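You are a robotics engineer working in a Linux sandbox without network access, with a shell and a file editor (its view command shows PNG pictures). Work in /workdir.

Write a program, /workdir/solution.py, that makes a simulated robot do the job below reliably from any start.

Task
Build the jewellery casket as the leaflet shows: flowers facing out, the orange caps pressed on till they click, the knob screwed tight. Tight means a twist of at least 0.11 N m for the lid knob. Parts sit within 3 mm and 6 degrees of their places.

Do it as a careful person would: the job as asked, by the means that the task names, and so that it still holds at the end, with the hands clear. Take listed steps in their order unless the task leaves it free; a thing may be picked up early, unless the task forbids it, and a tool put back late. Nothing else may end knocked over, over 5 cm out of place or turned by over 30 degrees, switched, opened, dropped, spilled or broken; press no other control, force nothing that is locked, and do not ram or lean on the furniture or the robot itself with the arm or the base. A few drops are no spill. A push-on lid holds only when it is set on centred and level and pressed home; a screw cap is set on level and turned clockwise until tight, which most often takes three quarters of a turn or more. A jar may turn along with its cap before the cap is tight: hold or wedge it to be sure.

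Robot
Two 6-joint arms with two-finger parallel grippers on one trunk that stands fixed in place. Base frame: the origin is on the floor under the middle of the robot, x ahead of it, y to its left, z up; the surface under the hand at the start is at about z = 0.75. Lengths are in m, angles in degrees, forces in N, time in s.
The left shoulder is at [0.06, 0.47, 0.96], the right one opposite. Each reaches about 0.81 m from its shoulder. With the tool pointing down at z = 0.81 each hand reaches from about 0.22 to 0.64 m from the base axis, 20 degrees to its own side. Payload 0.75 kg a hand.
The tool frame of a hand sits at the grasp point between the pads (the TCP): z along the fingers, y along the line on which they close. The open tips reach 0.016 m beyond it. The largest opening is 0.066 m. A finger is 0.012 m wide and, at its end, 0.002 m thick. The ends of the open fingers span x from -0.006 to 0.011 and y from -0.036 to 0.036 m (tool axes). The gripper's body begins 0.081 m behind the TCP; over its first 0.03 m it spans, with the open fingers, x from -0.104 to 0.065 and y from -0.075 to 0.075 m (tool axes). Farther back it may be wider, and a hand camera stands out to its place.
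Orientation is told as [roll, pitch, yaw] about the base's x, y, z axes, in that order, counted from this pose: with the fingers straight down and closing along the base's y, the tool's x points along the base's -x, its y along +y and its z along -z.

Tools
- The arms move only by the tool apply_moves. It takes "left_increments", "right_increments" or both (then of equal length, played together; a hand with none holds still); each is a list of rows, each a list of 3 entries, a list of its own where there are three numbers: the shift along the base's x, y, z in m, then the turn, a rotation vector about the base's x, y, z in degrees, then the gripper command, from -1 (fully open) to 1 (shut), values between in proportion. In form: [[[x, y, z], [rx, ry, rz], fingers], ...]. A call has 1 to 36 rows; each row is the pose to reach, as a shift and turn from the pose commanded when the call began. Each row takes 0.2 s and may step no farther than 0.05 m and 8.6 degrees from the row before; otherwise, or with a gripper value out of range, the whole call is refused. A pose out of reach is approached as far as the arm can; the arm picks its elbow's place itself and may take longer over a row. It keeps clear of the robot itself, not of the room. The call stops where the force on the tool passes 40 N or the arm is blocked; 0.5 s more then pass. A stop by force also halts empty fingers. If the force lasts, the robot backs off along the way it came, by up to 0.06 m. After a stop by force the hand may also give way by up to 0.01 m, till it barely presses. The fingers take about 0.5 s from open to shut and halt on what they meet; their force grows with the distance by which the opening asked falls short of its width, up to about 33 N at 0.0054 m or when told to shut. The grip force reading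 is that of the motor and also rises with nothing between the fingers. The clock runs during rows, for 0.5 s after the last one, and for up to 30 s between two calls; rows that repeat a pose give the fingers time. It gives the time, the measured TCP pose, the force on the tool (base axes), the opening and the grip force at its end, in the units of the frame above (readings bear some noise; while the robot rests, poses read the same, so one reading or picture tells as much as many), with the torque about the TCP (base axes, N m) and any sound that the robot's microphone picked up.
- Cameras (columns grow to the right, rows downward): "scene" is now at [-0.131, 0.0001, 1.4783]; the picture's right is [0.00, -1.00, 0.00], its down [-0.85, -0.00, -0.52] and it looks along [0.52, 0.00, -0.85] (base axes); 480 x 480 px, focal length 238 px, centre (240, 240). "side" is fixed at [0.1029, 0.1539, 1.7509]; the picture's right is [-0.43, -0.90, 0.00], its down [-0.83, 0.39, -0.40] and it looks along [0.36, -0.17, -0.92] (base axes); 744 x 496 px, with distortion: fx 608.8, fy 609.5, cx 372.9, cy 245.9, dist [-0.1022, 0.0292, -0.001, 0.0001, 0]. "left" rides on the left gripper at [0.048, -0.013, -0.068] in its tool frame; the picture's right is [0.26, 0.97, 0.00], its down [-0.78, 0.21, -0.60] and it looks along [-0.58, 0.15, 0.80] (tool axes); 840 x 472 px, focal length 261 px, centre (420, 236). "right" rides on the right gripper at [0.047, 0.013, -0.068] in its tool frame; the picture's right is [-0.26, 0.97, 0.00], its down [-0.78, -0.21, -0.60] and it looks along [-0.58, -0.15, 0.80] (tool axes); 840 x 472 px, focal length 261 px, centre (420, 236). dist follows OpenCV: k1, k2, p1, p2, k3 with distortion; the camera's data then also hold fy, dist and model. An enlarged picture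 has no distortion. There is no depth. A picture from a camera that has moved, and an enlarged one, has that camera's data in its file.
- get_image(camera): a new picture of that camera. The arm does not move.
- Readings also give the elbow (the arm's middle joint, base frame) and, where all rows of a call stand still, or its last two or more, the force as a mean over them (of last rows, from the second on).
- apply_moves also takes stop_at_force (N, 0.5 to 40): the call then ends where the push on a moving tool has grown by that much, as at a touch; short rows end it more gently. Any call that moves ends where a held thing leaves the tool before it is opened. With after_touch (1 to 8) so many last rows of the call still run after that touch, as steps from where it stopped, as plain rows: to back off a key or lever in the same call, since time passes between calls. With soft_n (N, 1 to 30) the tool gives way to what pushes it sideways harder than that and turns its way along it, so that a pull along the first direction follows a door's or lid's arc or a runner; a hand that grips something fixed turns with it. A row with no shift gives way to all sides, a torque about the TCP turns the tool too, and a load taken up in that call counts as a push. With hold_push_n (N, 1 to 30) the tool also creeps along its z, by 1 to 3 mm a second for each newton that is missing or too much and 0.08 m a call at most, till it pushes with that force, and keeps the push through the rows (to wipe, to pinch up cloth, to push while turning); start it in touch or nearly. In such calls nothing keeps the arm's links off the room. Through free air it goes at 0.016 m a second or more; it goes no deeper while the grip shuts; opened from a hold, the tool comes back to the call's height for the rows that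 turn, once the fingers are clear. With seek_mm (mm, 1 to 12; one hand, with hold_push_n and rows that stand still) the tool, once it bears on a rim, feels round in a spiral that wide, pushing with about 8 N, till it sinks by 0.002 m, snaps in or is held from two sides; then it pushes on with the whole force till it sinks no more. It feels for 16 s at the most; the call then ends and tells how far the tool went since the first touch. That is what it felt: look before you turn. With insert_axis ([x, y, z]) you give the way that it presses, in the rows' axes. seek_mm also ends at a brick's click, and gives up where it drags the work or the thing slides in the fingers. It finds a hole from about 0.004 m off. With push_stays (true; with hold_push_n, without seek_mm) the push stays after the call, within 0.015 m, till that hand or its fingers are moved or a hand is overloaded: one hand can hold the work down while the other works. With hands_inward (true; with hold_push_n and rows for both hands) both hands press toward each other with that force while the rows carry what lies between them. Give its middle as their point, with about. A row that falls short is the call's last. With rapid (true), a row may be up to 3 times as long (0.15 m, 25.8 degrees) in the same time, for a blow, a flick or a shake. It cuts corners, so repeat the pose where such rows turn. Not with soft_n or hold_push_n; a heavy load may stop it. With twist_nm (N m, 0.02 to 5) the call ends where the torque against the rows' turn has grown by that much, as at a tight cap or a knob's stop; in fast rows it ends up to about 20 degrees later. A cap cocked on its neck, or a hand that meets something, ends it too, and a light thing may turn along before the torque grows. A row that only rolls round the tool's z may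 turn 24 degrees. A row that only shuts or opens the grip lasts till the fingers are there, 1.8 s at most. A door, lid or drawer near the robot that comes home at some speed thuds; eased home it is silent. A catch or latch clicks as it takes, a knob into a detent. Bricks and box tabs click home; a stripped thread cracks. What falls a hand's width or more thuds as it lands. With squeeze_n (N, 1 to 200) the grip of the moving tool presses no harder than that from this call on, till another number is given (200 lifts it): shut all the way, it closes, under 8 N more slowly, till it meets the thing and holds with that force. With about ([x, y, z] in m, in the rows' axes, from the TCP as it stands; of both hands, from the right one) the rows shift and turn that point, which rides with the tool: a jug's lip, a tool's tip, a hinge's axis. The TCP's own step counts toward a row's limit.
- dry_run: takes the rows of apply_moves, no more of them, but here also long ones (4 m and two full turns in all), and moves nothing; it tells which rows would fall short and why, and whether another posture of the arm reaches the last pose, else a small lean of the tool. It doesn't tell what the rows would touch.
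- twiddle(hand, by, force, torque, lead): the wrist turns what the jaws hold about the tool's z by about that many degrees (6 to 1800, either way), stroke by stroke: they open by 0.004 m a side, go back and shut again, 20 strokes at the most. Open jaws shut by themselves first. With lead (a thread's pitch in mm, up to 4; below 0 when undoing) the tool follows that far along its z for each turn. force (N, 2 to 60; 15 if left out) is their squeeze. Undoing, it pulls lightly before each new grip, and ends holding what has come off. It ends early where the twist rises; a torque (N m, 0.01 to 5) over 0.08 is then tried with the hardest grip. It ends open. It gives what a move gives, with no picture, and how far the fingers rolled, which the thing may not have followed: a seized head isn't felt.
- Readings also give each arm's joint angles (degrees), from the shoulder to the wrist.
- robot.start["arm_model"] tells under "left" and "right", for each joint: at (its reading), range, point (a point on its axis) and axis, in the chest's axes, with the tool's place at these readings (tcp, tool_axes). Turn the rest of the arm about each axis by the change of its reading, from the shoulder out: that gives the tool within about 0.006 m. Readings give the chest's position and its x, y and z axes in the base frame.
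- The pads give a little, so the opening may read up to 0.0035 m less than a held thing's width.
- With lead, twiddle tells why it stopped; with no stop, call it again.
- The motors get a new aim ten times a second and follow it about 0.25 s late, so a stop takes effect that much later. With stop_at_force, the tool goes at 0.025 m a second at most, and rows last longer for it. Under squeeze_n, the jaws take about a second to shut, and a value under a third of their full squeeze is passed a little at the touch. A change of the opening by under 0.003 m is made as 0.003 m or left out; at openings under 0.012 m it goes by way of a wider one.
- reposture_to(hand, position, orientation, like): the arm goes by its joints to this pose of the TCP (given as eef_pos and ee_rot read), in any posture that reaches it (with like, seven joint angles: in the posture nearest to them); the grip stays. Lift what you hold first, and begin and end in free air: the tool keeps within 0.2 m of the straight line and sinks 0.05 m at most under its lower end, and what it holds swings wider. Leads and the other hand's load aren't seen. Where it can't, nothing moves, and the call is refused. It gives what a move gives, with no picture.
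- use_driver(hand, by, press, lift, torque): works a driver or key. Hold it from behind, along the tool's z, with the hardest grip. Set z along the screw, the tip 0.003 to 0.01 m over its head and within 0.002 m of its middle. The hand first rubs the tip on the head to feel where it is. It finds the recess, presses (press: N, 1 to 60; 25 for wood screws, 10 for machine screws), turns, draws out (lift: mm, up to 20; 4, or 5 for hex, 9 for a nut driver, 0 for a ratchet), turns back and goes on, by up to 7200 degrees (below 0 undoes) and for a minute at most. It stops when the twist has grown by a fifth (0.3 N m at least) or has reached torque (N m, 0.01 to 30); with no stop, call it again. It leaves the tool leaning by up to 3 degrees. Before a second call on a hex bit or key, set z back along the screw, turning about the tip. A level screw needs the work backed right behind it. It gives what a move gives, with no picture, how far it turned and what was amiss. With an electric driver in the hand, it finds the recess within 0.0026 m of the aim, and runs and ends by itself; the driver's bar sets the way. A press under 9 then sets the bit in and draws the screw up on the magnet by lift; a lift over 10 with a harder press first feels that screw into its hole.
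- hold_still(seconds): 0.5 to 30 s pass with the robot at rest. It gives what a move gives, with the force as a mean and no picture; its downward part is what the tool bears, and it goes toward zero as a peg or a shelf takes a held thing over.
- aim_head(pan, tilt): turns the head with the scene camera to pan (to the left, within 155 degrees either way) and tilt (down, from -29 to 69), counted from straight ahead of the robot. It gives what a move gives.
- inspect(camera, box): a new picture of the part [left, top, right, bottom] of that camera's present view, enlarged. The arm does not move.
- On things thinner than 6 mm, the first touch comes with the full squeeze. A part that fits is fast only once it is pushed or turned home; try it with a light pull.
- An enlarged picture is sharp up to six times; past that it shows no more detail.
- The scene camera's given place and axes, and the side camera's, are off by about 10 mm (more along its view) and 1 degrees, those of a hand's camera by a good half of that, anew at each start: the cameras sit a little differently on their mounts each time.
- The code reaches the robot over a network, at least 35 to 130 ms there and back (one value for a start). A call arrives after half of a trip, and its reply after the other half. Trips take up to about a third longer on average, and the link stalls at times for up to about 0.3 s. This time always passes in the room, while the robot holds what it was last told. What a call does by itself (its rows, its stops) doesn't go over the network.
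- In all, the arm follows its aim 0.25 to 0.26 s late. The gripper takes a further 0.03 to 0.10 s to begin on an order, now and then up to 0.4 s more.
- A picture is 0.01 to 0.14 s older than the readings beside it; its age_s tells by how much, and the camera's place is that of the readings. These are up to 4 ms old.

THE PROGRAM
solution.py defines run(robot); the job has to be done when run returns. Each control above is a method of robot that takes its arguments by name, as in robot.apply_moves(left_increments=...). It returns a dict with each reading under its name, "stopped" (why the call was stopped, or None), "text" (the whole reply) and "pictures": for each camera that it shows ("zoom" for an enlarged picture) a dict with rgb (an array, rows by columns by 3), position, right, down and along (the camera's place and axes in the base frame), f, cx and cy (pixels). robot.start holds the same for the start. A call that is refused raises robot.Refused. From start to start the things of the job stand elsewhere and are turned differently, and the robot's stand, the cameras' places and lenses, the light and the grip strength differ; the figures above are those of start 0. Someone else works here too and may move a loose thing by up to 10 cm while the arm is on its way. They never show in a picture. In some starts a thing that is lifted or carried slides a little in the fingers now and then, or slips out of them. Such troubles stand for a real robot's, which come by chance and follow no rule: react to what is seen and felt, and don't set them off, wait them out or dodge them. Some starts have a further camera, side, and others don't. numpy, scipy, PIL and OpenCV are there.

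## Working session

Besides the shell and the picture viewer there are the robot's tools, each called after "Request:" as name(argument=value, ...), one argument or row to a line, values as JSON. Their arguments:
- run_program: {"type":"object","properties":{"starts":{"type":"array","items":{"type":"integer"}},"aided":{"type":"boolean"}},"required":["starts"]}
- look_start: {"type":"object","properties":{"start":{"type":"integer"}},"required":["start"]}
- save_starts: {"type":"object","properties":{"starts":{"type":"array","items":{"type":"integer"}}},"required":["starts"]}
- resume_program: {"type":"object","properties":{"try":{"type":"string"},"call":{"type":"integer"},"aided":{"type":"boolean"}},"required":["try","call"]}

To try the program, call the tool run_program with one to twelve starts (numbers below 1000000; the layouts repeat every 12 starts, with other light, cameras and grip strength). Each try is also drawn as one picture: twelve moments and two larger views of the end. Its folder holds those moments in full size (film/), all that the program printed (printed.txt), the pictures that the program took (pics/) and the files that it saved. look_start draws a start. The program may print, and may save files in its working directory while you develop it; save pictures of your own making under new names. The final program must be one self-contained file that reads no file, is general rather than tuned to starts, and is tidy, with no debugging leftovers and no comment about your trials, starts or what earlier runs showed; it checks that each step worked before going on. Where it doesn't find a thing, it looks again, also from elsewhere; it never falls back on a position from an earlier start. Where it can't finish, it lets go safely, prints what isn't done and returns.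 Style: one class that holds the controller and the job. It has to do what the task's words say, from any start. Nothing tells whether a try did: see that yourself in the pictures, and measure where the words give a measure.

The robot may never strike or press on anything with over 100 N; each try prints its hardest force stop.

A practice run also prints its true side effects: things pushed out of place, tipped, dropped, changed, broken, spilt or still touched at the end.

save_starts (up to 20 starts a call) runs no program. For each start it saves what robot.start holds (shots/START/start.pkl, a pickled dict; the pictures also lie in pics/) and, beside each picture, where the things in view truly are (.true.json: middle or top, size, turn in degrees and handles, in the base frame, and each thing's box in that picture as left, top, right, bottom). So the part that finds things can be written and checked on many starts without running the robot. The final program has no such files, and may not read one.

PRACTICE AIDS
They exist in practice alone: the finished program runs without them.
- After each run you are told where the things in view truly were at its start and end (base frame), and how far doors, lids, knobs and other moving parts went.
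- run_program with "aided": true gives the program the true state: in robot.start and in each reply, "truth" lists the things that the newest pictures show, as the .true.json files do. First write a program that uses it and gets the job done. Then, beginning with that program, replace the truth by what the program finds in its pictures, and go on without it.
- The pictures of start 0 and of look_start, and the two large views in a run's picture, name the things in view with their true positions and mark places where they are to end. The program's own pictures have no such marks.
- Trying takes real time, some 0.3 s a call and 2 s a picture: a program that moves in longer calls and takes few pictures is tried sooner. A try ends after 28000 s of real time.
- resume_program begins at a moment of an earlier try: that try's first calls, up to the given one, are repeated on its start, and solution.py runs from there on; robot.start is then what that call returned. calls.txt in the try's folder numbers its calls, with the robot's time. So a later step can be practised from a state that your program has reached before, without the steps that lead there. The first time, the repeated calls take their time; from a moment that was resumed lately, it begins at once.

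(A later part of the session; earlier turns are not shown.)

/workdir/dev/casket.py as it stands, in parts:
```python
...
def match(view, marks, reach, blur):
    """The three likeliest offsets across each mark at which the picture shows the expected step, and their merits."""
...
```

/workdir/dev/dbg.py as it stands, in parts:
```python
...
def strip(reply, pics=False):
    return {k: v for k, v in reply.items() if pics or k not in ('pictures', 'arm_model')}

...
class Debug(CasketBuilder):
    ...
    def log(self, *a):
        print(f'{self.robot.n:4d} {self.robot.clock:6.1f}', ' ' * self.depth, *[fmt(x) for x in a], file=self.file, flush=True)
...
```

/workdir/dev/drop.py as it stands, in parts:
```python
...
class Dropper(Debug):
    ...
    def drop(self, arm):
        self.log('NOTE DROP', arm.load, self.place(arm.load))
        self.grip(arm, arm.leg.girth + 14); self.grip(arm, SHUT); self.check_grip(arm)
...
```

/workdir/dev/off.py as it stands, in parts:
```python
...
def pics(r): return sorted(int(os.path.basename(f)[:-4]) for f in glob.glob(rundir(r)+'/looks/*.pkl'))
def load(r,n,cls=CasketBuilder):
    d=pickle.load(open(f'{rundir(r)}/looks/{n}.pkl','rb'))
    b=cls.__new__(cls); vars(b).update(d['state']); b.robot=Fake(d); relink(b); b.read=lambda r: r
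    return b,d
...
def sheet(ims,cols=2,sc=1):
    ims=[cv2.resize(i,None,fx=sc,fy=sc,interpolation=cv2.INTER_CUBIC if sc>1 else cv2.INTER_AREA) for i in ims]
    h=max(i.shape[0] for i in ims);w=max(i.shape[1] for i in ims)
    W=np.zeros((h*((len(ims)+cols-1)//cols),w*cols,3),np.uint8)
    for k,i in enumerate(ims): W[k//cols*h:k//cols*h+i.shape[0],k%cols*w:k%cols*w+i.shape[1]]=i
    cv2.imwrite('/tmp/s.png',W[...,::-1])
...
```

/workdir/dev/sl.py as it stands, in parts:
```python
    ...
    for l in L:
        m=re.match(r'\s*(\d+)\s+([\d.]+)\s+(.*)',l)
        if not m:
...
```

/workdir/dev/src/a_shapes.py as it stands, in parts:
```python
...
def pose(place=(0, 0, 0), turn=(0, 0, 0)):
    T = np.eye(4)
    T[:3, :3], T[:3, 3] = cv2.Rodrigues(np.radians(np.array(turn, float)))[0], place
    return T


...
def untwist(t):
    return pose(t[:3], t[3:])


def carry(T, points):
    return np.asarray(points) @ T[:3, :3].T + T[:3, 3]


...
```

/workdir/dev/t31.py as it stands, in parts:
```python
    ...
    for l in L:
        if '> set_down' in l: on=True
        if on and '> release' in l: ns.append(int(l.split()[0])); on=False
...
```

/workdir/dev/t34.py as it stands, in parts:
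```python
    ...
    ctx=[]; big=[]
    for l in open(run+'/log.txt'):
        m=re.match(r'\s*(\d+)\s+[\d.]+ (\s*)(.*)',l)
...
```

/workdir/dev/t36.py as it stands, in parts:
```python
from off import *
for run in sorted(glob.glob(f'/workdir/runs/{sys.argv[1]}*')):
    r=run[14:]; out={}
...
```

Request:
run_program(
  starts=[48,50,51,52,53,55,57,59],
  aided=true,
)

```text
start 48: the program ran to its end; ended at 1036 s after 688 calls; force stops 0; side effects: none; picture: runs/024_start48/film.png
truly, at the start (base frame, m): long painted panel middle [0.606, 0.275, 0.783], turned -90.0 degrees; long painted panel middle [0.551, 0.275, 0.783], turned -90.0 degrees; short painted panel middle [0.606, -0.125, 0.783], turned -90.0 degrees; short painted panel middle [0.546, -0.125, 0.783], turned -90.0 degrees; long divider middle [0.496, 0.275, 0.779], turned -90.0 degrees; short divider middle [0.606, -0.25, 0.779], turned -90.0 degrees; short divider middle [0.546, -0.25, 0.779], turned -90.0 degrees; painted lid middle [0.369, 0.277, 0.78], turned 99.0 degrees; corner cap middle [0.518, -0.133, 0.767], turned 121.0 degrees; corner cap middle [0.354, -0.186, 0.767], turned -172.0 degrees; corner cap middle [0.384, -0.125, 0.767], turned 76.0 degrees; corner cap middle [0.574, -0.242, 0.767], turned 154.0 degrees; lid knob middle [0.345, 0.035, 0.769], turned -127.0 degrees; polishing cloth middle [0.471, -0.605, 0.768], its own corners [[0.403, -0.53, 0.755], [0.385, -0.613, 0.756], [0.553, -0.626, 0.751], [0.512, -0.507, 0.751]], 24% lying open; grey project board middle [0.491, 0.05, 0.759], turned -90.0 degrees; casket frame middle [0.536, 0.05, 0.792], turned -90.0 degrees
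truly, at the end (base frame, m): long painted panel middle [0.486, 0.05, 0.793], turned -90.0 degrees; long painted panel middle [0.586, 0.05, 0.793], turned 90.0 degrees; short painted panel middle [0.536, -0.026, 0.793], turned 0.0 degrees; short painted panel middle [0.536, 0.125, 0.793], turned -180.0 degrees; long divider middle [0.535, 0.054, 0.798], turned -89.0 degrees; short divider middle [0.606, -0.25, 0.779], turned -90.0 degrees; short divider middle [0.546, -0.25, 0.779], turned -90.0 degrees; painted lid middle [0.369, 0.277, 0.78], turned 99.0 degrees; corner cap middle [0.519, -0.126, 0.767], turned 124.0 degrees; corner cap middle [0.375, -0.207, 0.767], turned -173.0 degrees; corner cap middle [0.38, -0.127, 0.767], turned 77.0 degrees; corner cap middle [0.574, -0.242, 0.767], turned 153.0 degrees; lid knob middle [0.345, 0.035, 0.769], turned -127.0 degrees; painted t-shirt middle [0.453, 0.589, 0.782], its own corners (two of the hem, then the upper outer ends) [[0.374, 0.585, 0.751], [0.446, 0.593, 0.751], [0.502, 0.491, 0.751], [0.398, 0.666, 0.751]], the middle of its top edge [0.537, 0.567, 0.755], 20% lying open; polishing cloth middle [0.471, -0.605, 0.768], its own corners [[0.403, -0.53, 0.755], [0.385, -0.613, 0.756], [0.553, -0.626, 0.751], [0.512, -0.507, 0.751]], 24% lying open
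                                                              ^^^^^^^^^^^^^^^^^^^^^^^^^^^^^^^^
RuntimeError: time limit

start 50: the program ran to its end; ended at 242 s after 166 calls; force stops 0; side effects: none; picture: runs/024_start50/film.png
truly, at the start (base frame, m): long painted panel middle [0.556, 0.325, 0.783], turned -90.0 degrees; long painted panel middle [0.501, 0.325, 0.783], turned -90.0 degrees; short painted panel middle [0.556, -0.075, 0.783], turned -90.0 degrees; short painted panel middle [0.496, -0.075, 0.783], turned -90.0 degrees; long divider middle [0.446, 0.325, 0.779], turned -90.0 degrees; short divider middle [0.556, -0.2, 0.779], turned -90.0 degrees; short divider middle [0.496, -0.2, 0.779], turned -90.0 degrees; painted lid middle [0.356, 0.325, 0.78], turned -90.0 degrees; corner cap middle [0.387, -0.055, 0.767], turned -131.0 degrees; corner cap middle [0.358, -0.119, 0.767], turned -81.0 degrees; corner cap middle [0.422, -0.04, 0.767], turned -117.0 degrees; corner cap middle [0.355, -0.177, 0.767], turned 37.0 degrees; lid knob middle [0.639, -0.246, 0.761], turned -28.0 degrees; grey project board middle [0.441, 0.1, 0.759], turned -90.0 degrees; casket frame middle [0.486, 0.1, 0.792], turned -90.0 degrees
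truly, at the end (base frame, m): long painted panel middle [0.455, 0.112, 0.789], turned -98.0 degrees; long painted panel middle [0.536, 0.1, 0.793], turned 90.0 degrees; short painted panel middle [0.556, -0.075, 0.783], turned -90.0 degrees; short painted panel middle [0.496, -0.075, 0.783], turned -90.0 degrees; long divider middle [0.446, 0.325, 0.779], turned -90.0 degrees; short divider middle [0.556, -0.2, 0.779], turned -90.0 degrees; short divider middle [0.496, -0.2, 0.779], turned -90.0 degrees; painted lid middle [0.356, 0.325, 0.78], turned -90.0 degrees; corner cap middle [0.387, -0.055, 0.767], turned -131.0 degrees; corner cap middle [0.358, -0.119, 0.767], turned -81.0 degrees; corner cap middle [0.422, -0.04, 0.767], turned -117.0 degrees; corner cap middle [0.355, -0.177, 0.767], turned 37.0 degrees; lid knob middle [0.639, -0.246, 0.761], turned -28.0 degrees; painted t-shirt middle [0.403, 0.639, 0.782], its own corners (two of the hem, then the upper outer ends) [[0.324, 0.635, 0.751], [0.396, 0.643, 0.751], [0.452, 0.541, 0.751], [0.348, 0.716, 0.751]], the middle of its top edge [0.487, 0.617, 0.755], 20% lying open; polishing cloth middle [0.421, -0.555, 0.768], its own corners [[0.353, -0.48, 0.755], [0.335, -0.563, 0.756], [0.502, -0.577, 0.751], [0.462, -0.457, 0.751]], 24% lying open; pencil middle [0.53, 0.72, 0.754], turned -86.0 degrees
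truly, parts that move: banding wheel turns from 0 (shut) to 360 (open) degrees: -0 at the start, -0 to -0 on the way, -0 at the end
Stopped because a long panel is nowhere to be seen. Not done: long panel, short panel, long divider, short divider

start 51: the program ran to its end; ended at 878 s after 617 calls; force stops 0; side effects: none; picture: runs/024_start51/film.png
truly, at the start (base frame, m): long painted panel middle [0.506, 0.425, 0.783], turned -90.0 degrees; long painted panel middle [0.451, 0.425, 0.783], turned -90.0 degrees; short painted panel middle [0.506, 0.025, 0.783], turned -90.0 degrees; short painted panel middle [0.446, 0.025, 0.783], turned -90.0 degrees; long divider middle [0.396, 0.425, 0.779], turned -90.0 degrees; short divider middle [0.506, -0.1, 0.779], turned -90.0 degrees; short divider middle [0.446, -0.1, 0.779], turned -90.0 degrees; painted lid middle [0.277, 0.371, 0.779], turned -84.0 degrees; corner cap middle [0.413, 0.019, 0.767], turned 142.0 degrees; corner cap middle [0.298, -0.088, 0.767], turned -16.0 degrees; corner cap middle [0.239, 0.081, 0.767], turned 180.0 degrees; corner cap middle [0.518, -0.168, 0.767], turned -7.0 degrees; lid knob middle [0.238, 0.165, 0.769], turned 132.0 degrees; casket frame middle [0.436, 0.2, 0.792], turned -90.0 degrees; casket leaflet middle [0.64, 0.23, 0.874], turned -90.0 degrees; grey project board middle [0.391, 0.2, 0.759], turned -90.0 degrees
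truly, at the end (base frame, m): long painted panel middle [0.487, 0.201, 0.793], turned 90.0 degrees; long painted panel middle [0.387, 0.201, 0.793], turned -90.0 degrees; short painted panel middle [0.436, 0.276, 0.793], turned -180.0 degrees; short painted panel middle [0.437, 0.126, 0.793], turned 0.0 degrees; long divider middle [0.437, 0.2, 0.789], turned -90.0 degrees; short divider middle [0.437, 0.225, 0.789], turned 0.0 degrees; short divider middle [0.438, 0.175, 0.789], turned 0.0 degrees; painted lid middle [0.277, 0.371, 0.779], turned -84.0 degrees; corner cap middle [0.413, 0.019, 0.767], turned 142.0 degrees; corner cap middle [0.298, -0.088, 0.767], turned -16.0 degrees; corner cap middle [0.239, 0.081, 0.767], turned 180.0 degrees; corner cap middle [0.518, -0.168, 0.767], turned -7.0 degrees; lid knob middle [0.238, 0.165, 0.769], turned 132.0 degrees; polishing cloth middle [0.371, -0.455, 0.768], its own corners [[0.303, -0.38, 0.755], [0.285, -0.463, 0.756], [0.452, -0.477, 0.751], [0.412, -0.357, 0.751]], 24% lying open; painted t-shirt middle [0.353, 0.739, 0.782], its own corners (two of the hem, then the upper outer ends) [[0.274, 0.735, 0.751], [0.346, 0.743, 0.751], [0.402, 0.641, 0.751], [0.298, 0.816, 0.751]], the middle of its top edge [0.437, 0.717, 0.755], 20% lying open

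start 52: the program ran to its end; ended at 435 s after 279 calls; force stops 0; side effects: none; picture: runs/024_start52/film.png
truly, at the start (base frame, m): long painted panel middle [0.506, 0.225, 0.783], turned -90.0 degrees; long painted panel middle [0.451, 0.225, 0.783], turned -90.0 degrees; short painted panel middle [0.506, -0.175, 0.783], turned -90.0 degrees; short painted panel middle [0.446, -0.175, 0.783], turned -90.0 degrees; long divider middle [0.396, 0.225, 0.779], turned -90.0 degrees; short divider middle [0.506, -0.3, 0.779], turned -90.0 degrees; short divider middle [0.446, -0.3, 0.779], turned -90.0 degrees; painted lid middle [0.321, 0.303, 0.777], turned -81.0 degrees; corner cap middle [0.395, -0.137, 0.767], turned -64.0 degrees; corner cap middle [0.243, -0.021, 0.767], turned 126.0 degrees; corner cap middle [0.304, -0.323, 0.767], turned -41.0 degrees; corner cap middle [0.273, -0.156, 0.767], turned 124.0 degrees; lid knob middle [0.266, -0.213, 0.769], turned -77.0 degrees; casket frame middle [0.436, 0.0, 0.792], turned -90.0 degrees; grey project board middle [0.391, 0.0, 0.759], turned -90.0 degrees; casket leaflet middle [0.64, 0.03, 0.874], turned -90.0 degrees
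truly, at the end (base frame, m): long painted panel middle [0.522, 0.224, 0.787], turned -90.0 degrees; long painted panel middle [0.442, 0.219, 0.787], turned -90.0 degrees; short painted panel middle [0.507, -0.176, 0.783], turned -90.0 degrees; short painted panel middle [0.447, -0.176, 0.783], turned -90.0 degrees; long divider middle [0.399, 0.225, 0.779], turned -90.0 degrees; short divider middle [0.507, -0.301, 0.779], turned -90.0 degrees; short divider middle [0.447, -0.301, 0.779], turned -90.0 degrees; painted lid middle [0.324, 0.303, 0.777], turned -81.0 degrees; corner cap middle [0.396, -0.137, 0.767], turned -64.0 degrees; corner cap middle [0.245, -0.021, 0.767], turned 125.0 degrees; corner cap middle [0.304, -0.323, 0.767], turned -41.0 degrees; corner cap middle [0.274, -0.156, 0.767], turned 124.0 degrees; lid knob middle [0.267, -0.213, 0.769], turned -77.0 degrees; painted t-shirt middle [0.353, 0.539, 0.782], its own corners (two of the hem, then the upper outer ends) [[0.274, 0.535, 0.751], [0.346, 0.543, 0.751], [0.402, 0.441, 0.751], [0.298, 0.616, 0.751]], the middle of its top edge [0.437, 0.517, 0.755], 20% lying open; polishing cloth middle [0.371, -0.655, 0.768], its own corners [[0.303, -0.58, 0.755], [0.284, -0.663, 0.756], [0.452, -0.677, 0.751], [0.412, -0.557, 0.751]], 24% lying open; pencil middle [0.48, 0.62, 0.754], turned -86.0 degrees
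Stopped because a long panel is not found. Not done: long panel, short panel, long divider, short divider

start 53: the program ran to its end; ended at 1117 s after 722 calls; force stops 0; side effects: none; picture: runs/024_start53/film.png
truly, at the start (base frame, m): long painted panel middle [0.506, 0.325, 0.783], turned -90.0 degrees; long painted panel middle [0.451, 0.325, 0.783], turned -90.0 degrees; short painted panel middle [0.506, -0.075, 0.783], turned -90.0 degrees; short painted panel middle [0.446, -0.075, 0.783], turned -90.0 degrees; long divider middle [0.396, 0.325, 0.779], turned -90.0 degrees; short divider middle [0.506, -0.2, 0.779], turned -90.0 degrees; short divider middle [0.446, -0.2, 0.779], turned -90.0 degrees; painted lid middle [0.308, 0.304, 0.78], turned -105.0 degrees; corner cap middle [0.301, -0.224, 0.767], turned 123.0 degrees; corner cap middle [0.398, -0.124, 0.767], turned 71.0 degrees; corner cap middle [0.334, 0.013, 0.767], turned -95.0 degrees; corner cap middle [0.357, -0.025, 0.767], turned 34.0 degrees; lid knob middle [0.348, -0.088, 0.769], turned -174.0 degrees; grey project board middle [0.391, 0.1, 0.759], turned -90.0 degrees; casket frame middle [0.436, 0.1, 0.792], turned -90.0 degrees; blue paint jar lid middle [0.625, -0.175, 0.785], turned -80.0 degrees
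truly, at the end (base frame, m): long painted panel middle [0.386, 0.099, 0.793], turned -90.0 degrees; long painted panel middle [0.487, 0.099, 0.793], turned 90.0 degrees; short painted panel middle [0.436, 0.024, 0.793], turned 0.0 degrees; short painted panel middle [0.436, 0.174, 0.793], turned -180.0 degrees; long divider middle [0.437, 0.1, 0.789], turned -90.0 degrees; short divider middle [0.506, -0.2, 0.779], turned -90.0 degrees; short divider middle [0.437, 0.076, 0.789], turned 1.0 degrees; painted lid middle [0.308, 0.304, 0.78], turned -105.0 degrees; corner cap middle [0.398, -0.124, 0.767], turned 71.0 degrees; corner cap middle [0.334, 0.013, 0.767], turned -95.0 degrees; corner cap middle [0.357, -0.025, 0.767], turned 34.0 degrees; lid knob middle [0.348, -0.088, 0.769], turned -174.0 degrees; casket frame middle [0.436, 0.099, 0.792], turned -90.0 degrees; grey project board middle [0.391, 0.1, 0.759], turned -90.0 degrees; casket leaflet middle [0.651, 0.128, 0.874], turned -90.0 degrees; polishing cloth middle [0.371, -0.555, 0.768], its own corners [[0.303, -0.48, 0.755], [0.285, -0.563, 0.756], [0.453, -0.576, 0.751], [0.412, -0.457, 0.751]], 24% lying open
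                                                              ^^^^^^^^^^^^^^^^^^^^^^^^^^^^^^^^
RuntimeError: time limit

start 55: the program ran to its end; ended at 1018 s after 742 calls; force stops 0; side effects: none; picture: runs/024_start55/film.png
truly, at the start (base frame, m): long painted panel middle [0.506, 0.375, 0.783], turned -90.0 degrees; long painted panel middle [0.451, 0.375, 0.783], turned -90.0 degrees; short painted panel middle [0.506, -0.025, 0.783], turned -90.0 degrees; short painted panel middle [0.446, -0.025, 0.783], turned -90.0 degrees; long divider middle [0.396, 0.375, 0.779], turned -90.0 degrees; short divider middle [0.506, -0.15, 0.779], turned -90.0 degrees; short divider middle [0.446, -0.15, 0.779], turned -90.0 degrees; painted lid middle [0.289, 0.354, 0.78], turned -56.0 degrees; corner cap middle [0.324, -0.182, 0.767], turned -95.0 degrees; corner cap middle [0.395, -0.2, 0.767], turned -118.0 degrees; corner cap middle [0.326, 0.06, 0.767], turned 23.0 degrees; corner cap middle [0.414, -0.053, 0.767], turned 73.0 degrees; lid knob middle [0.289, 0.021, 0.769], turned -177.0 degrees; casket frame middle [0.436, 0.15, 0.792], turned -90.0 degrees; grey project board middle [0.391, 0.15, 0.759], turned -90.0 degrees; casket leaflet middle [0.64, 0.18, 0.874], turned -90.0 degrees
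truly, at the end (base frame, m): long painted panel middle [0.485, 0.15, 0.793], turned 90.0 degrees; long painted panel middle [0.385, 0.151, 0.793], turned -90.0 degrees; short painted panel middle [0.435, 0.075, 0.793], turned 0.0 degrees; short painted panel middle [0.435, 0.226, 0.793], turned 180.0 degrees; long divider middle [0.435, 0.152, 0.789], turned -90.0 degrees; short divider middle [0.434, 0.128, 0.789], turned 0.0 degrees; short divider middle [0.351, -0.036, 0.779], turned 57.0 degrees; painted lid middle [0.289, 0.354, 0.78], turned -56.0 degrees; corner cap middle [0.324, -0.182, 0.767], turned -95.0 degrees; corner cap middle [0.395, -0.2, 0.767], turned -118.0 degrees; corner cap middle [0.326, 0.06, 0.767], turned 23.0 degrees; corner cap middle [0.414, -0.053, 0.767], turned 73.0 degrees; lid knob middle [0.289, 0.021, 0.769], turned -177.0 degrees; painted t-shirt middle [0.353, 0.689, 0.782], its own corners (two of the hem, then the upper outer ends) [[0.274, 0.685, 0.751], [0.346, 0.693, 0.751], [0.402, 0.591, 0.751], [0.298, 0.766, 0.751]], the middle of its top edge [0.437, 0.667, 0.755], 20% lying open; polishing cloth middle [0.371, -0.505, 0.768], its own corners [[0.303, -0.43, 0.755], [0.285, -0.513, 0.756], [0.452, -0.527, 0.751], [0.412, -0.407, 0.751]], 24% lying open; pencil middle [0.48, 0.77, 0.754], turned -86.0 degrees
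                                                              ^^^^^^^^^^^^^^^^^^^^^^^^^^^^^^^^
RuntimeError: time limit

start 57: the program ran to its end; ended at 1028 s after 653 calls; force stops 0; side effects: none; picture: runs/024_start57/film.png
truly, at the start (base frame, m): long painted panel middle [0.606, 0.225, 0.783], turned -90.0 degrees; long painted panel middle [0.551, 0.225, 0.783], turned -90.0 degrees; short painted panel middle [0.606, -0.175, 0.783], turned -90.0 degrees; short painted panel middle [0.546, -0.175, 0.783], turned -90.0 degrees; long divider middle [0.496, 0.225, 0.779], turned -90.0 degrees; short divider middle [0.606, -0.3, 0.779], turned -90.0 degrees; short divider middle [0.546, -0.3, 0.779], turned -90.0 degrees; painted lid middle [0.398, 0.302, 0.777], turned -167.0 degrees; corner cap middle [0.35, -0.167, 0.767], turned -118.0 degrees; corner cap middle [0.665, -0.251, 0.758], turned -80.0 degrees; corner cap middle [0.492, -0.345, 0.767], turned -94.0 degrees; corner cap middle [0.415, -0.402, 0.759], turned -93.0 degrees; lid knob middle [0.359, -0.121, 0.769], turned 90.0 degrees; grey project board middle [0.491, 0.0, 0.759], turned -90.0 degrees; casket frame middle [0.536, 0.0, 0.792], turned -90.0 degrees; casket leaflet middle [0.74, 0.03, 0.874], turned -90.0 degrees
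truly, at the end (base frame, m): long painted panel middle [0.486, 0.001, 0.793], turned -90.0 degrees; long painted panel middle [0.586, 0.0, 0.793], turned 90.0 degrees; short painted panel middle [0.536, 0.076, 0.793], turned -180.0 degrees; short painted panel middle [0.536, -0.075, 0.793], turned 0.0 degrees; long divider middle [0.536, -0.001, 0.789], turned -90.0 degrees; short divider middle [0.606, -0.3, 0.779], turned -90.0 degrees; short divider middle [0.536, 0.024, 0.789], turned 0.0 degrees; painted lid middle [0.398, 0.304, 0.777], turned -168.0 degrees; corner cap middle [0.35, -0.167, 0.767], turned -118.0 degrees; corner cap middle [0.665, -0.251, 0.758], turned -80.0 degrees; corner cap middle [0.492, -0.345, 0.767], turned -94.0 degrees; corner cap middle [0.415, -0.402, 0.759], turned -93.0 degrees; lid knob middle [0.359, -0.121, 0.769], turned 90.0 degrees; casket frame middle [0.536, 0.0, 0.792], turned -90.0 degrees; grey project board middle [0.491, 0.0, 0.759], turned -90.0 degrees; casket leaflet middle [0.74, 0.03, 0.874], turned -90.0 degrees
                                                              ^^^^^^^^^^^^^^^^^^^^^^^^^^^^^^^^
RuntimeError: time limit

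start 59: the program ran to its end; ended at 356 s after 232 calls; force stops 0; side effects: none; picture: runs/024_start59/film.png
truly, at the start (base frame, m): long painted panel middle [0.556, 0.225, 0.783], turned -90.0 degrees; long painted panel middle [0.501, 0.225, 0.783], turned -90.0 degrees; short painted panel middle [0.556, -0.175, 0.783], turned -90.0 degrees; short painted panel middle [0.496, -0.175, 0.783], turned -90.0 degrees; long divider middle [0.446, 0.225, 0.779], turned -90.0 degrees; short divider middle [0.556, -0.3, 0.779], turned -90.0 degrees; short divider middle [0.496, -0.3, 0.779], turned -90.0 degrees; painted lid middle [0.367, 0.186, 0.78], turned 87.0 degrees; corner cap middle [0.314, -0.162, 0.767], turned 140.0 degrees; corner cap middle [0.349, -0.168, 0.767], turned -47.0 degrees; corner cap middle [0.525, -0.369, 0.767], turned 35.0 degrees; corner cap middle [0.464, -0.279, 0.767], turned 175.0 degrees; lid knob middle [0.378, -0.294, 0.769], turned 75.0 degrees; grey project board middle [0.441, 0.0, 0.759], turned -90.0 degrees; casket frame middle [0.486, 0.0, 0.792], turned -90.0 degrees; blue paint jar lid middle [0.675, -0.275, 0.785], turned -80.0 degrees
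truly, at the end (base frame, m): long painted panel middle [0.556, 0.203, 0.77], turned -90.0 degrees; long painted panel middle [0.536, 0.0, 0.793], turned 90.0 degrees; short painted panel middle [0.556, -0.175, 0.783], turned -90.0 degrees; short painted panel middle [0.496, -0.175, 0.783], turned -90.0 degrees; long divider middle [0.446, 0.225, 0.779], turned -90.0 degrees; short divider middle [0.556, -0.3, 0.779], turned -90.0 degrees; short divider middle [0.496, -0.3, 0.779], turned -90.0 degrees; painted lid middle [0.367, 0.186, 0.78], turned 87.0 degrees; corner cap middle [0.314, -0.162, 0.767], turned 140.0 degrees; corner cap middle [0.349, -0.168, 0.767], turned -47.0 degrees; corner cap middle [0.464, -0.279, 0.767], turned 175.0 degrees; lid knob middle [0.378, -0.294, 0.769], turned 75.0 degrees; painted t-shirt middle [0.403, 0.539, 0.782], its own corners (two of the hem, then the upper outer ends) [[0.324, 0.535, 0.751], [0.396, 0.543, 0.751], [0.452, 0.441, 0.751], [0.348, 0.616, 0.751]], the middle of its top edge [0.487, 0.517, 0.755], 20% lying open; polishing cloth middle [0.421, -0.655, 0.768], its own corners [[0.353, -0.58, 0.755], [0.334, -0.663, 0.756], [0.502, -0.677, 0.751], [0.462, -0.557, 0.751]], 24% lying open; pencil middle [0.53, 0.62, 0.754], turned -86.0 degrees
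Stopped because the long panel is not where it was. Not done: long panel, short panel, long divider, short divider
```

```bash
cd /workdir/dev; cat > t41.py <<'E'
"""what happened after each drop: truth of the fallen part, what was sighted, outcome"""
from off import *
import re
NAMES={'long panel':'long painted panel','short panel':'short painted panel','cap':'corner cap','knob':'lid knob','lid':'painted lid'}
for run in sorted(glob.glob(f'/workdir/runs/{sys.argv[1]}*')):
    r=run[14:]; print('==',r); P=pics(r); out=[]
    for l in open(run+'/log.txt'):
        m=re.match(r'\s*(\d+)\s+([\d.]+)\s+(.*)',l)
        if not m: continue
        n,x=int(m.group(1)),m.group(3)
        if x.startswith('NOTE DROP'):
            name=' '.join(x.split('T[')[0].split()[2:]); at=np.array(x.split('T[')[1].strip(' ]\n').split(),float)
            k=[p for p in P if p>n]
            if not k: continue
            b,d=load(r,k[min(1,len(k)-1)]); site=inv(pose(b.belief[:3],b.belief[3]*Z))
            F=[t for t in d['truth'] if t['name']=='casket frame']; off=carry(site,np.array(F[0]['centre'])*1e3)-[0,0,34.5] if F else 0
            C=[(carry(site,np.array(t['centre'])*1e3)-off,t['yaw']+90,t['tilt']) for t in d['truth'] if t['name']==NAMES.get(name,name)]
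            c=min(C,key=lambda c:np.linalg.norm(c[0][:2]-at[:2])) if C else (np.zeros(3),0,0)
            out.append(f"\n[{n}] {name} from {at[:3].round().astype(int)} -> {c[0].round().astype(int)} yaw {c[1]} tilt {c[2]}:")
        elif x.startswith('< sight_plate'):
            if 'T[' in x:
                T=untwist(np.array(x.split('T[')[1].strip(' ]\n').split(),float)); out.append(f"s{n}{carry(T,Z*24).round().astype(int)}t{np.degrees(np.arccos(T[2,2])):.0f}")
            else: out.append('-')
        elif x.startswith('SETBACK'): out.append(f'<{n} '+' '.join(x.split()[-3:])+'>')
        elif x.startswith('> set_down'): out.append('down')
        elif x.startswith('> secure'): out.append('IN')
        elif x.startswith('STOPPED'): out.append(f'STOP{n}')
    print(re.sub(r' +',' ',' '.join(out)).replace('[ ','[').replace('- -','--').replace('- -','--').replace('where it was','lost'))
E
python3 t41.py 024 | cut -c1-520
```

```text
== 024_start48

[28] long panel from [15 223 27] -> [15 220 23] yaw 0.0 tilt 0: <32 lost> s42[16 224 24]t1 down IN 
[129] long panel from [68 162 126] -> [43 157 8] yaw 1.0 tilt 90: <133 lost> s142[55 162 3]t92 down IN down 
[234] short panel from [-44 -187 55] -> [-58 -224 1] yaw 78.0 tilt 90: <238 lost> s247[-56 -225 3]t90 down IN down 
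[359] short panel from [-128 -95 168] -> [-93 -182 1] yaw 113.0 tilt 90: <363 lost> s371[-90 -183 2]t91 down down IN 
[482] long divider from [11 15 168] -> [-2 5 39] yaw 1.0 tilt 90: <486 lost> s494[-232 -34 8]t146 <494 lost> s501[-232 -30 8]t146 s508[-232 5 8]t146 <508 lost> s515[-232 -34 7]t146 ------ s570[70 235 24]t1 <573 lost> s582[-232 -34 7]t146 s589[-232 -29 7]t146 ----- s636[70 237 24]t1 <639 lost> ---- s676[-196 -234 23]t15 <679 lost> s688[-232 -22 6]t146
== 024_start50
IN 
[82] long panel from [-22 12 156] -> [-29 11 30] yaw -8.0 tilt 39: <86 lost> ---------- <165 to be seen>
== 024_start51

[28] long panel from [70 225 28] -> [75 226 25] yaw 0.0 tilt 0: <32 lost> s42[70 226 24]t1 IN 
[100] long panel from [16 222 27] -> [20 224 25] yaw 0.0 tilt 0: <104 lost> s114[15 224 24]t0 IN <202 in the fingers> down 
[230] short panel from [-163 -26 29] -> [-159 -23 27] yaw 210.0 tilt 0: <234 lost> s244[-163 -23 24]t0 IN IN 
[347] long divider from [-39 221 29] -> [-37 224 22] yaw 0.0 tilt 0: <351 lost> s361[-40 223 24]t0 IN down IN down 
[539] short divider from [-162 -167 27] -> [-159 -167 22] yaw 1.0 tilt 0: <543 lost> s552[-163 -167 24]t0 IN
== 024_start52

[29] long panel from [17 220 31] -> [1 218 29] yaw 0.0 tilt 31: <33 lost> s43[-221 34 18]t44 <47 lost> s57[-221 82 18]t44 <71 lost> s81[-221 2 18]t45 <95 lost> s105[-221 18 18]t44 <119 lost> s129[-221 42 18]t44 <144 lost> s153[71 225 24]t1 <159 lost> s169[92 228 18]t35 <169 lost> s177[92 228 18]t35 s185[92 228 18]t35 - s199[132 -116 3]t90 <199 lost> s208[92 228 18]t35 s216[92 228 18]t35 -- s238[92 234 18]t34 -- s262[83 227 19]t37 -- <277 is not found> <277 is not found>
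== 024_start53

[28] long panel from [103 88 179] -> [39 119 3] yaw 253.0 tilt 90: <32 lost> s41[36 120 3]t90 IN 
[102] long panel from [29 96 31] -> [42 117 0] yaw 255.0 tilt 90: <106 lost> s116[37 120 2]t90 down down IN 
[262] short panel from [7 -171 32] -> [8 -182 24] yaw 0.0 tilt 0: <266 lost> s275[10 -179 24]t0 IN 
[411] short panel from [69 -175 32] -> [70 -176 25] yaw 0.0 tilt 0: <415 lost> s425[70 -175 24]t0 down IN IN 
[621] short divider from [10 -297 29] -> [9 -298 20] yaw 0.0 tilt 0: <625 lost> s635[10 -298 24]t0 down IN
== 024_start55

[28] long panel from [68 222 27] -> [71 221 24] yaw 0.0 tilt 0: <32 lost> s42[70 222 24]t1 IN IN IN 
[203] short panel from [69 -179 29] -> [71 -178 24] yaw 0.0 tilt 0: <207 lost> s217[70 -179 24]t0 down IN 
[307] long divider from [-39 222 27] -> [-2 -3 92] yaw 0.0 tilt 7: <314 in the fingers> down IN 
[399] short divider from [8 -298 30] -> [11 -297 10] yaw 1.0 tilt 90: <403 lost> s413[10 -298 13]t90 down IN down <525 lost> s535[-85 -186 18]t180 <535 lost> s543[-85 -187 18]t180 s551[-85 -187 18]t180 s558[-195 -19 23]t14 <562 lost> s572[-85 -187 18]t180 s580[-85 -187 18]t180 -- s602[-85 -186 17]t180 s612[-85 -187 17]t180 ---- <645 is not found> s653[-85 -187 18]t180 <653 lost> s660[-212 -15 1]t125 <660 lost> s667[-85 -187 18]t180 s674[-85 -187 18]t180 -- s696[-85 -186 18]t180 s705[-85 -187 17]t180 ---- <734 is no
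== 024_start57

[28] long panel from [19 225 26] -> [70 225 26] yaw 0.0 tilt 0: down IN 
[138] long panel from [70 222 30] -> [71 226 24] yaw 0.0 tilt 0: <142 lost> s152[70 222 24]t0 IN 
[212] short panel from [16 -178 28] -> [71 -175 26] yaw 0.0 tilt 0: down <231 lost> s241[-143 -47 2]t89 down IN down 
[326] short panel from [-119 -161 83] -> [-142 -149 1] yaw -12.0 tilt 90: <330 lost> s339[-144 -153 3]t91 down STOP351 <354 lost> s362[-98 -98 3]t89 down IN IN 
[535] short divider from [12 -297 25] -> [12 -295 21] yaw 0.0 tilt 0: <539 lost> s549[10 -300 24]t1 down IN
== 024_start59

[28] long panel from [11 224 28] -> [71 225 26] yaw 0.0 tilt 0: <36 in the fingers> down IN 
[110] long panel from [85 204 107] -> [69 201 13] yaw 0.0 tilt 90: <114 lost> s123[59 203 24]t3 <126 lost> s136[59 203 24]t3 <139 lost> s149[59 203 24]t4 <152 lost> s162[59 203 24]t4 <165 lost> s175[59 202 24]t4 <178 lost> s188[59 203 24]t4 <191 lost> s201[59 203 24]t4 <204 lost> s214[59 203 24]t4 <217 lost> s227[59 203 24]t4 <230 lost> <230 lost>
```

```bash
cd /workdir/dev; python3 - <<'E'
from off import *
for r in ('024_start48','024_start53','024_start57'):
    b,d=load(r,pics(r)[-1]); 
    T={}
    for n in pics(r)[-25:]:
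        for t in load(r,n)[1]['truth'] or []:
            if 'panel' in t['name']: T[t['name'],round(t['centre'][0],1),round(t['centre'][1],1)]=(t['yaw'],t['tilt'])
    print(r,T)
ims=[]
for r,n in (('024_start48',141),('024_start48',246),('024_start53',40),('024_start59',122),('024_start52',40),('024_start50',94)):
    b,d=load(r,n); ims.append(list(d['reply']['pictures'].values())[0]['rgb'])
sheet(ims,3,.8)
E
```

```text
024_start48 {('long painted panel', 0.5, 0.1): (-90.0, 0), ('long painted panel', 0.6, 0.1): (90.0, 0), ('short painted panel', 0.5, -0.0): (0.0, 0), ('short painted panel', 0.5, 0.1): (-180.0, 0)}
024_start53 {('long painted panel', 0.4, 0.1): (-90.0, 0), ('long painted panel', 0.5, 0.1): (90.0, 0), ('short painted panel', 0.4, 0.0): (0.0, 0), ('short painted panel', 0.4, 0.2): (-180.0, 0)}
024_start57 {('long painted panel', 0.5, 0.0): (-90.0, 0), ('long painted panel', 0.6, -0.0): (90.0, 0), ('short painted panel', 0.5, 0.1): (-180.0, 0), ('short painted panel', 0.5, -0.1): (0.0, 0)}
```

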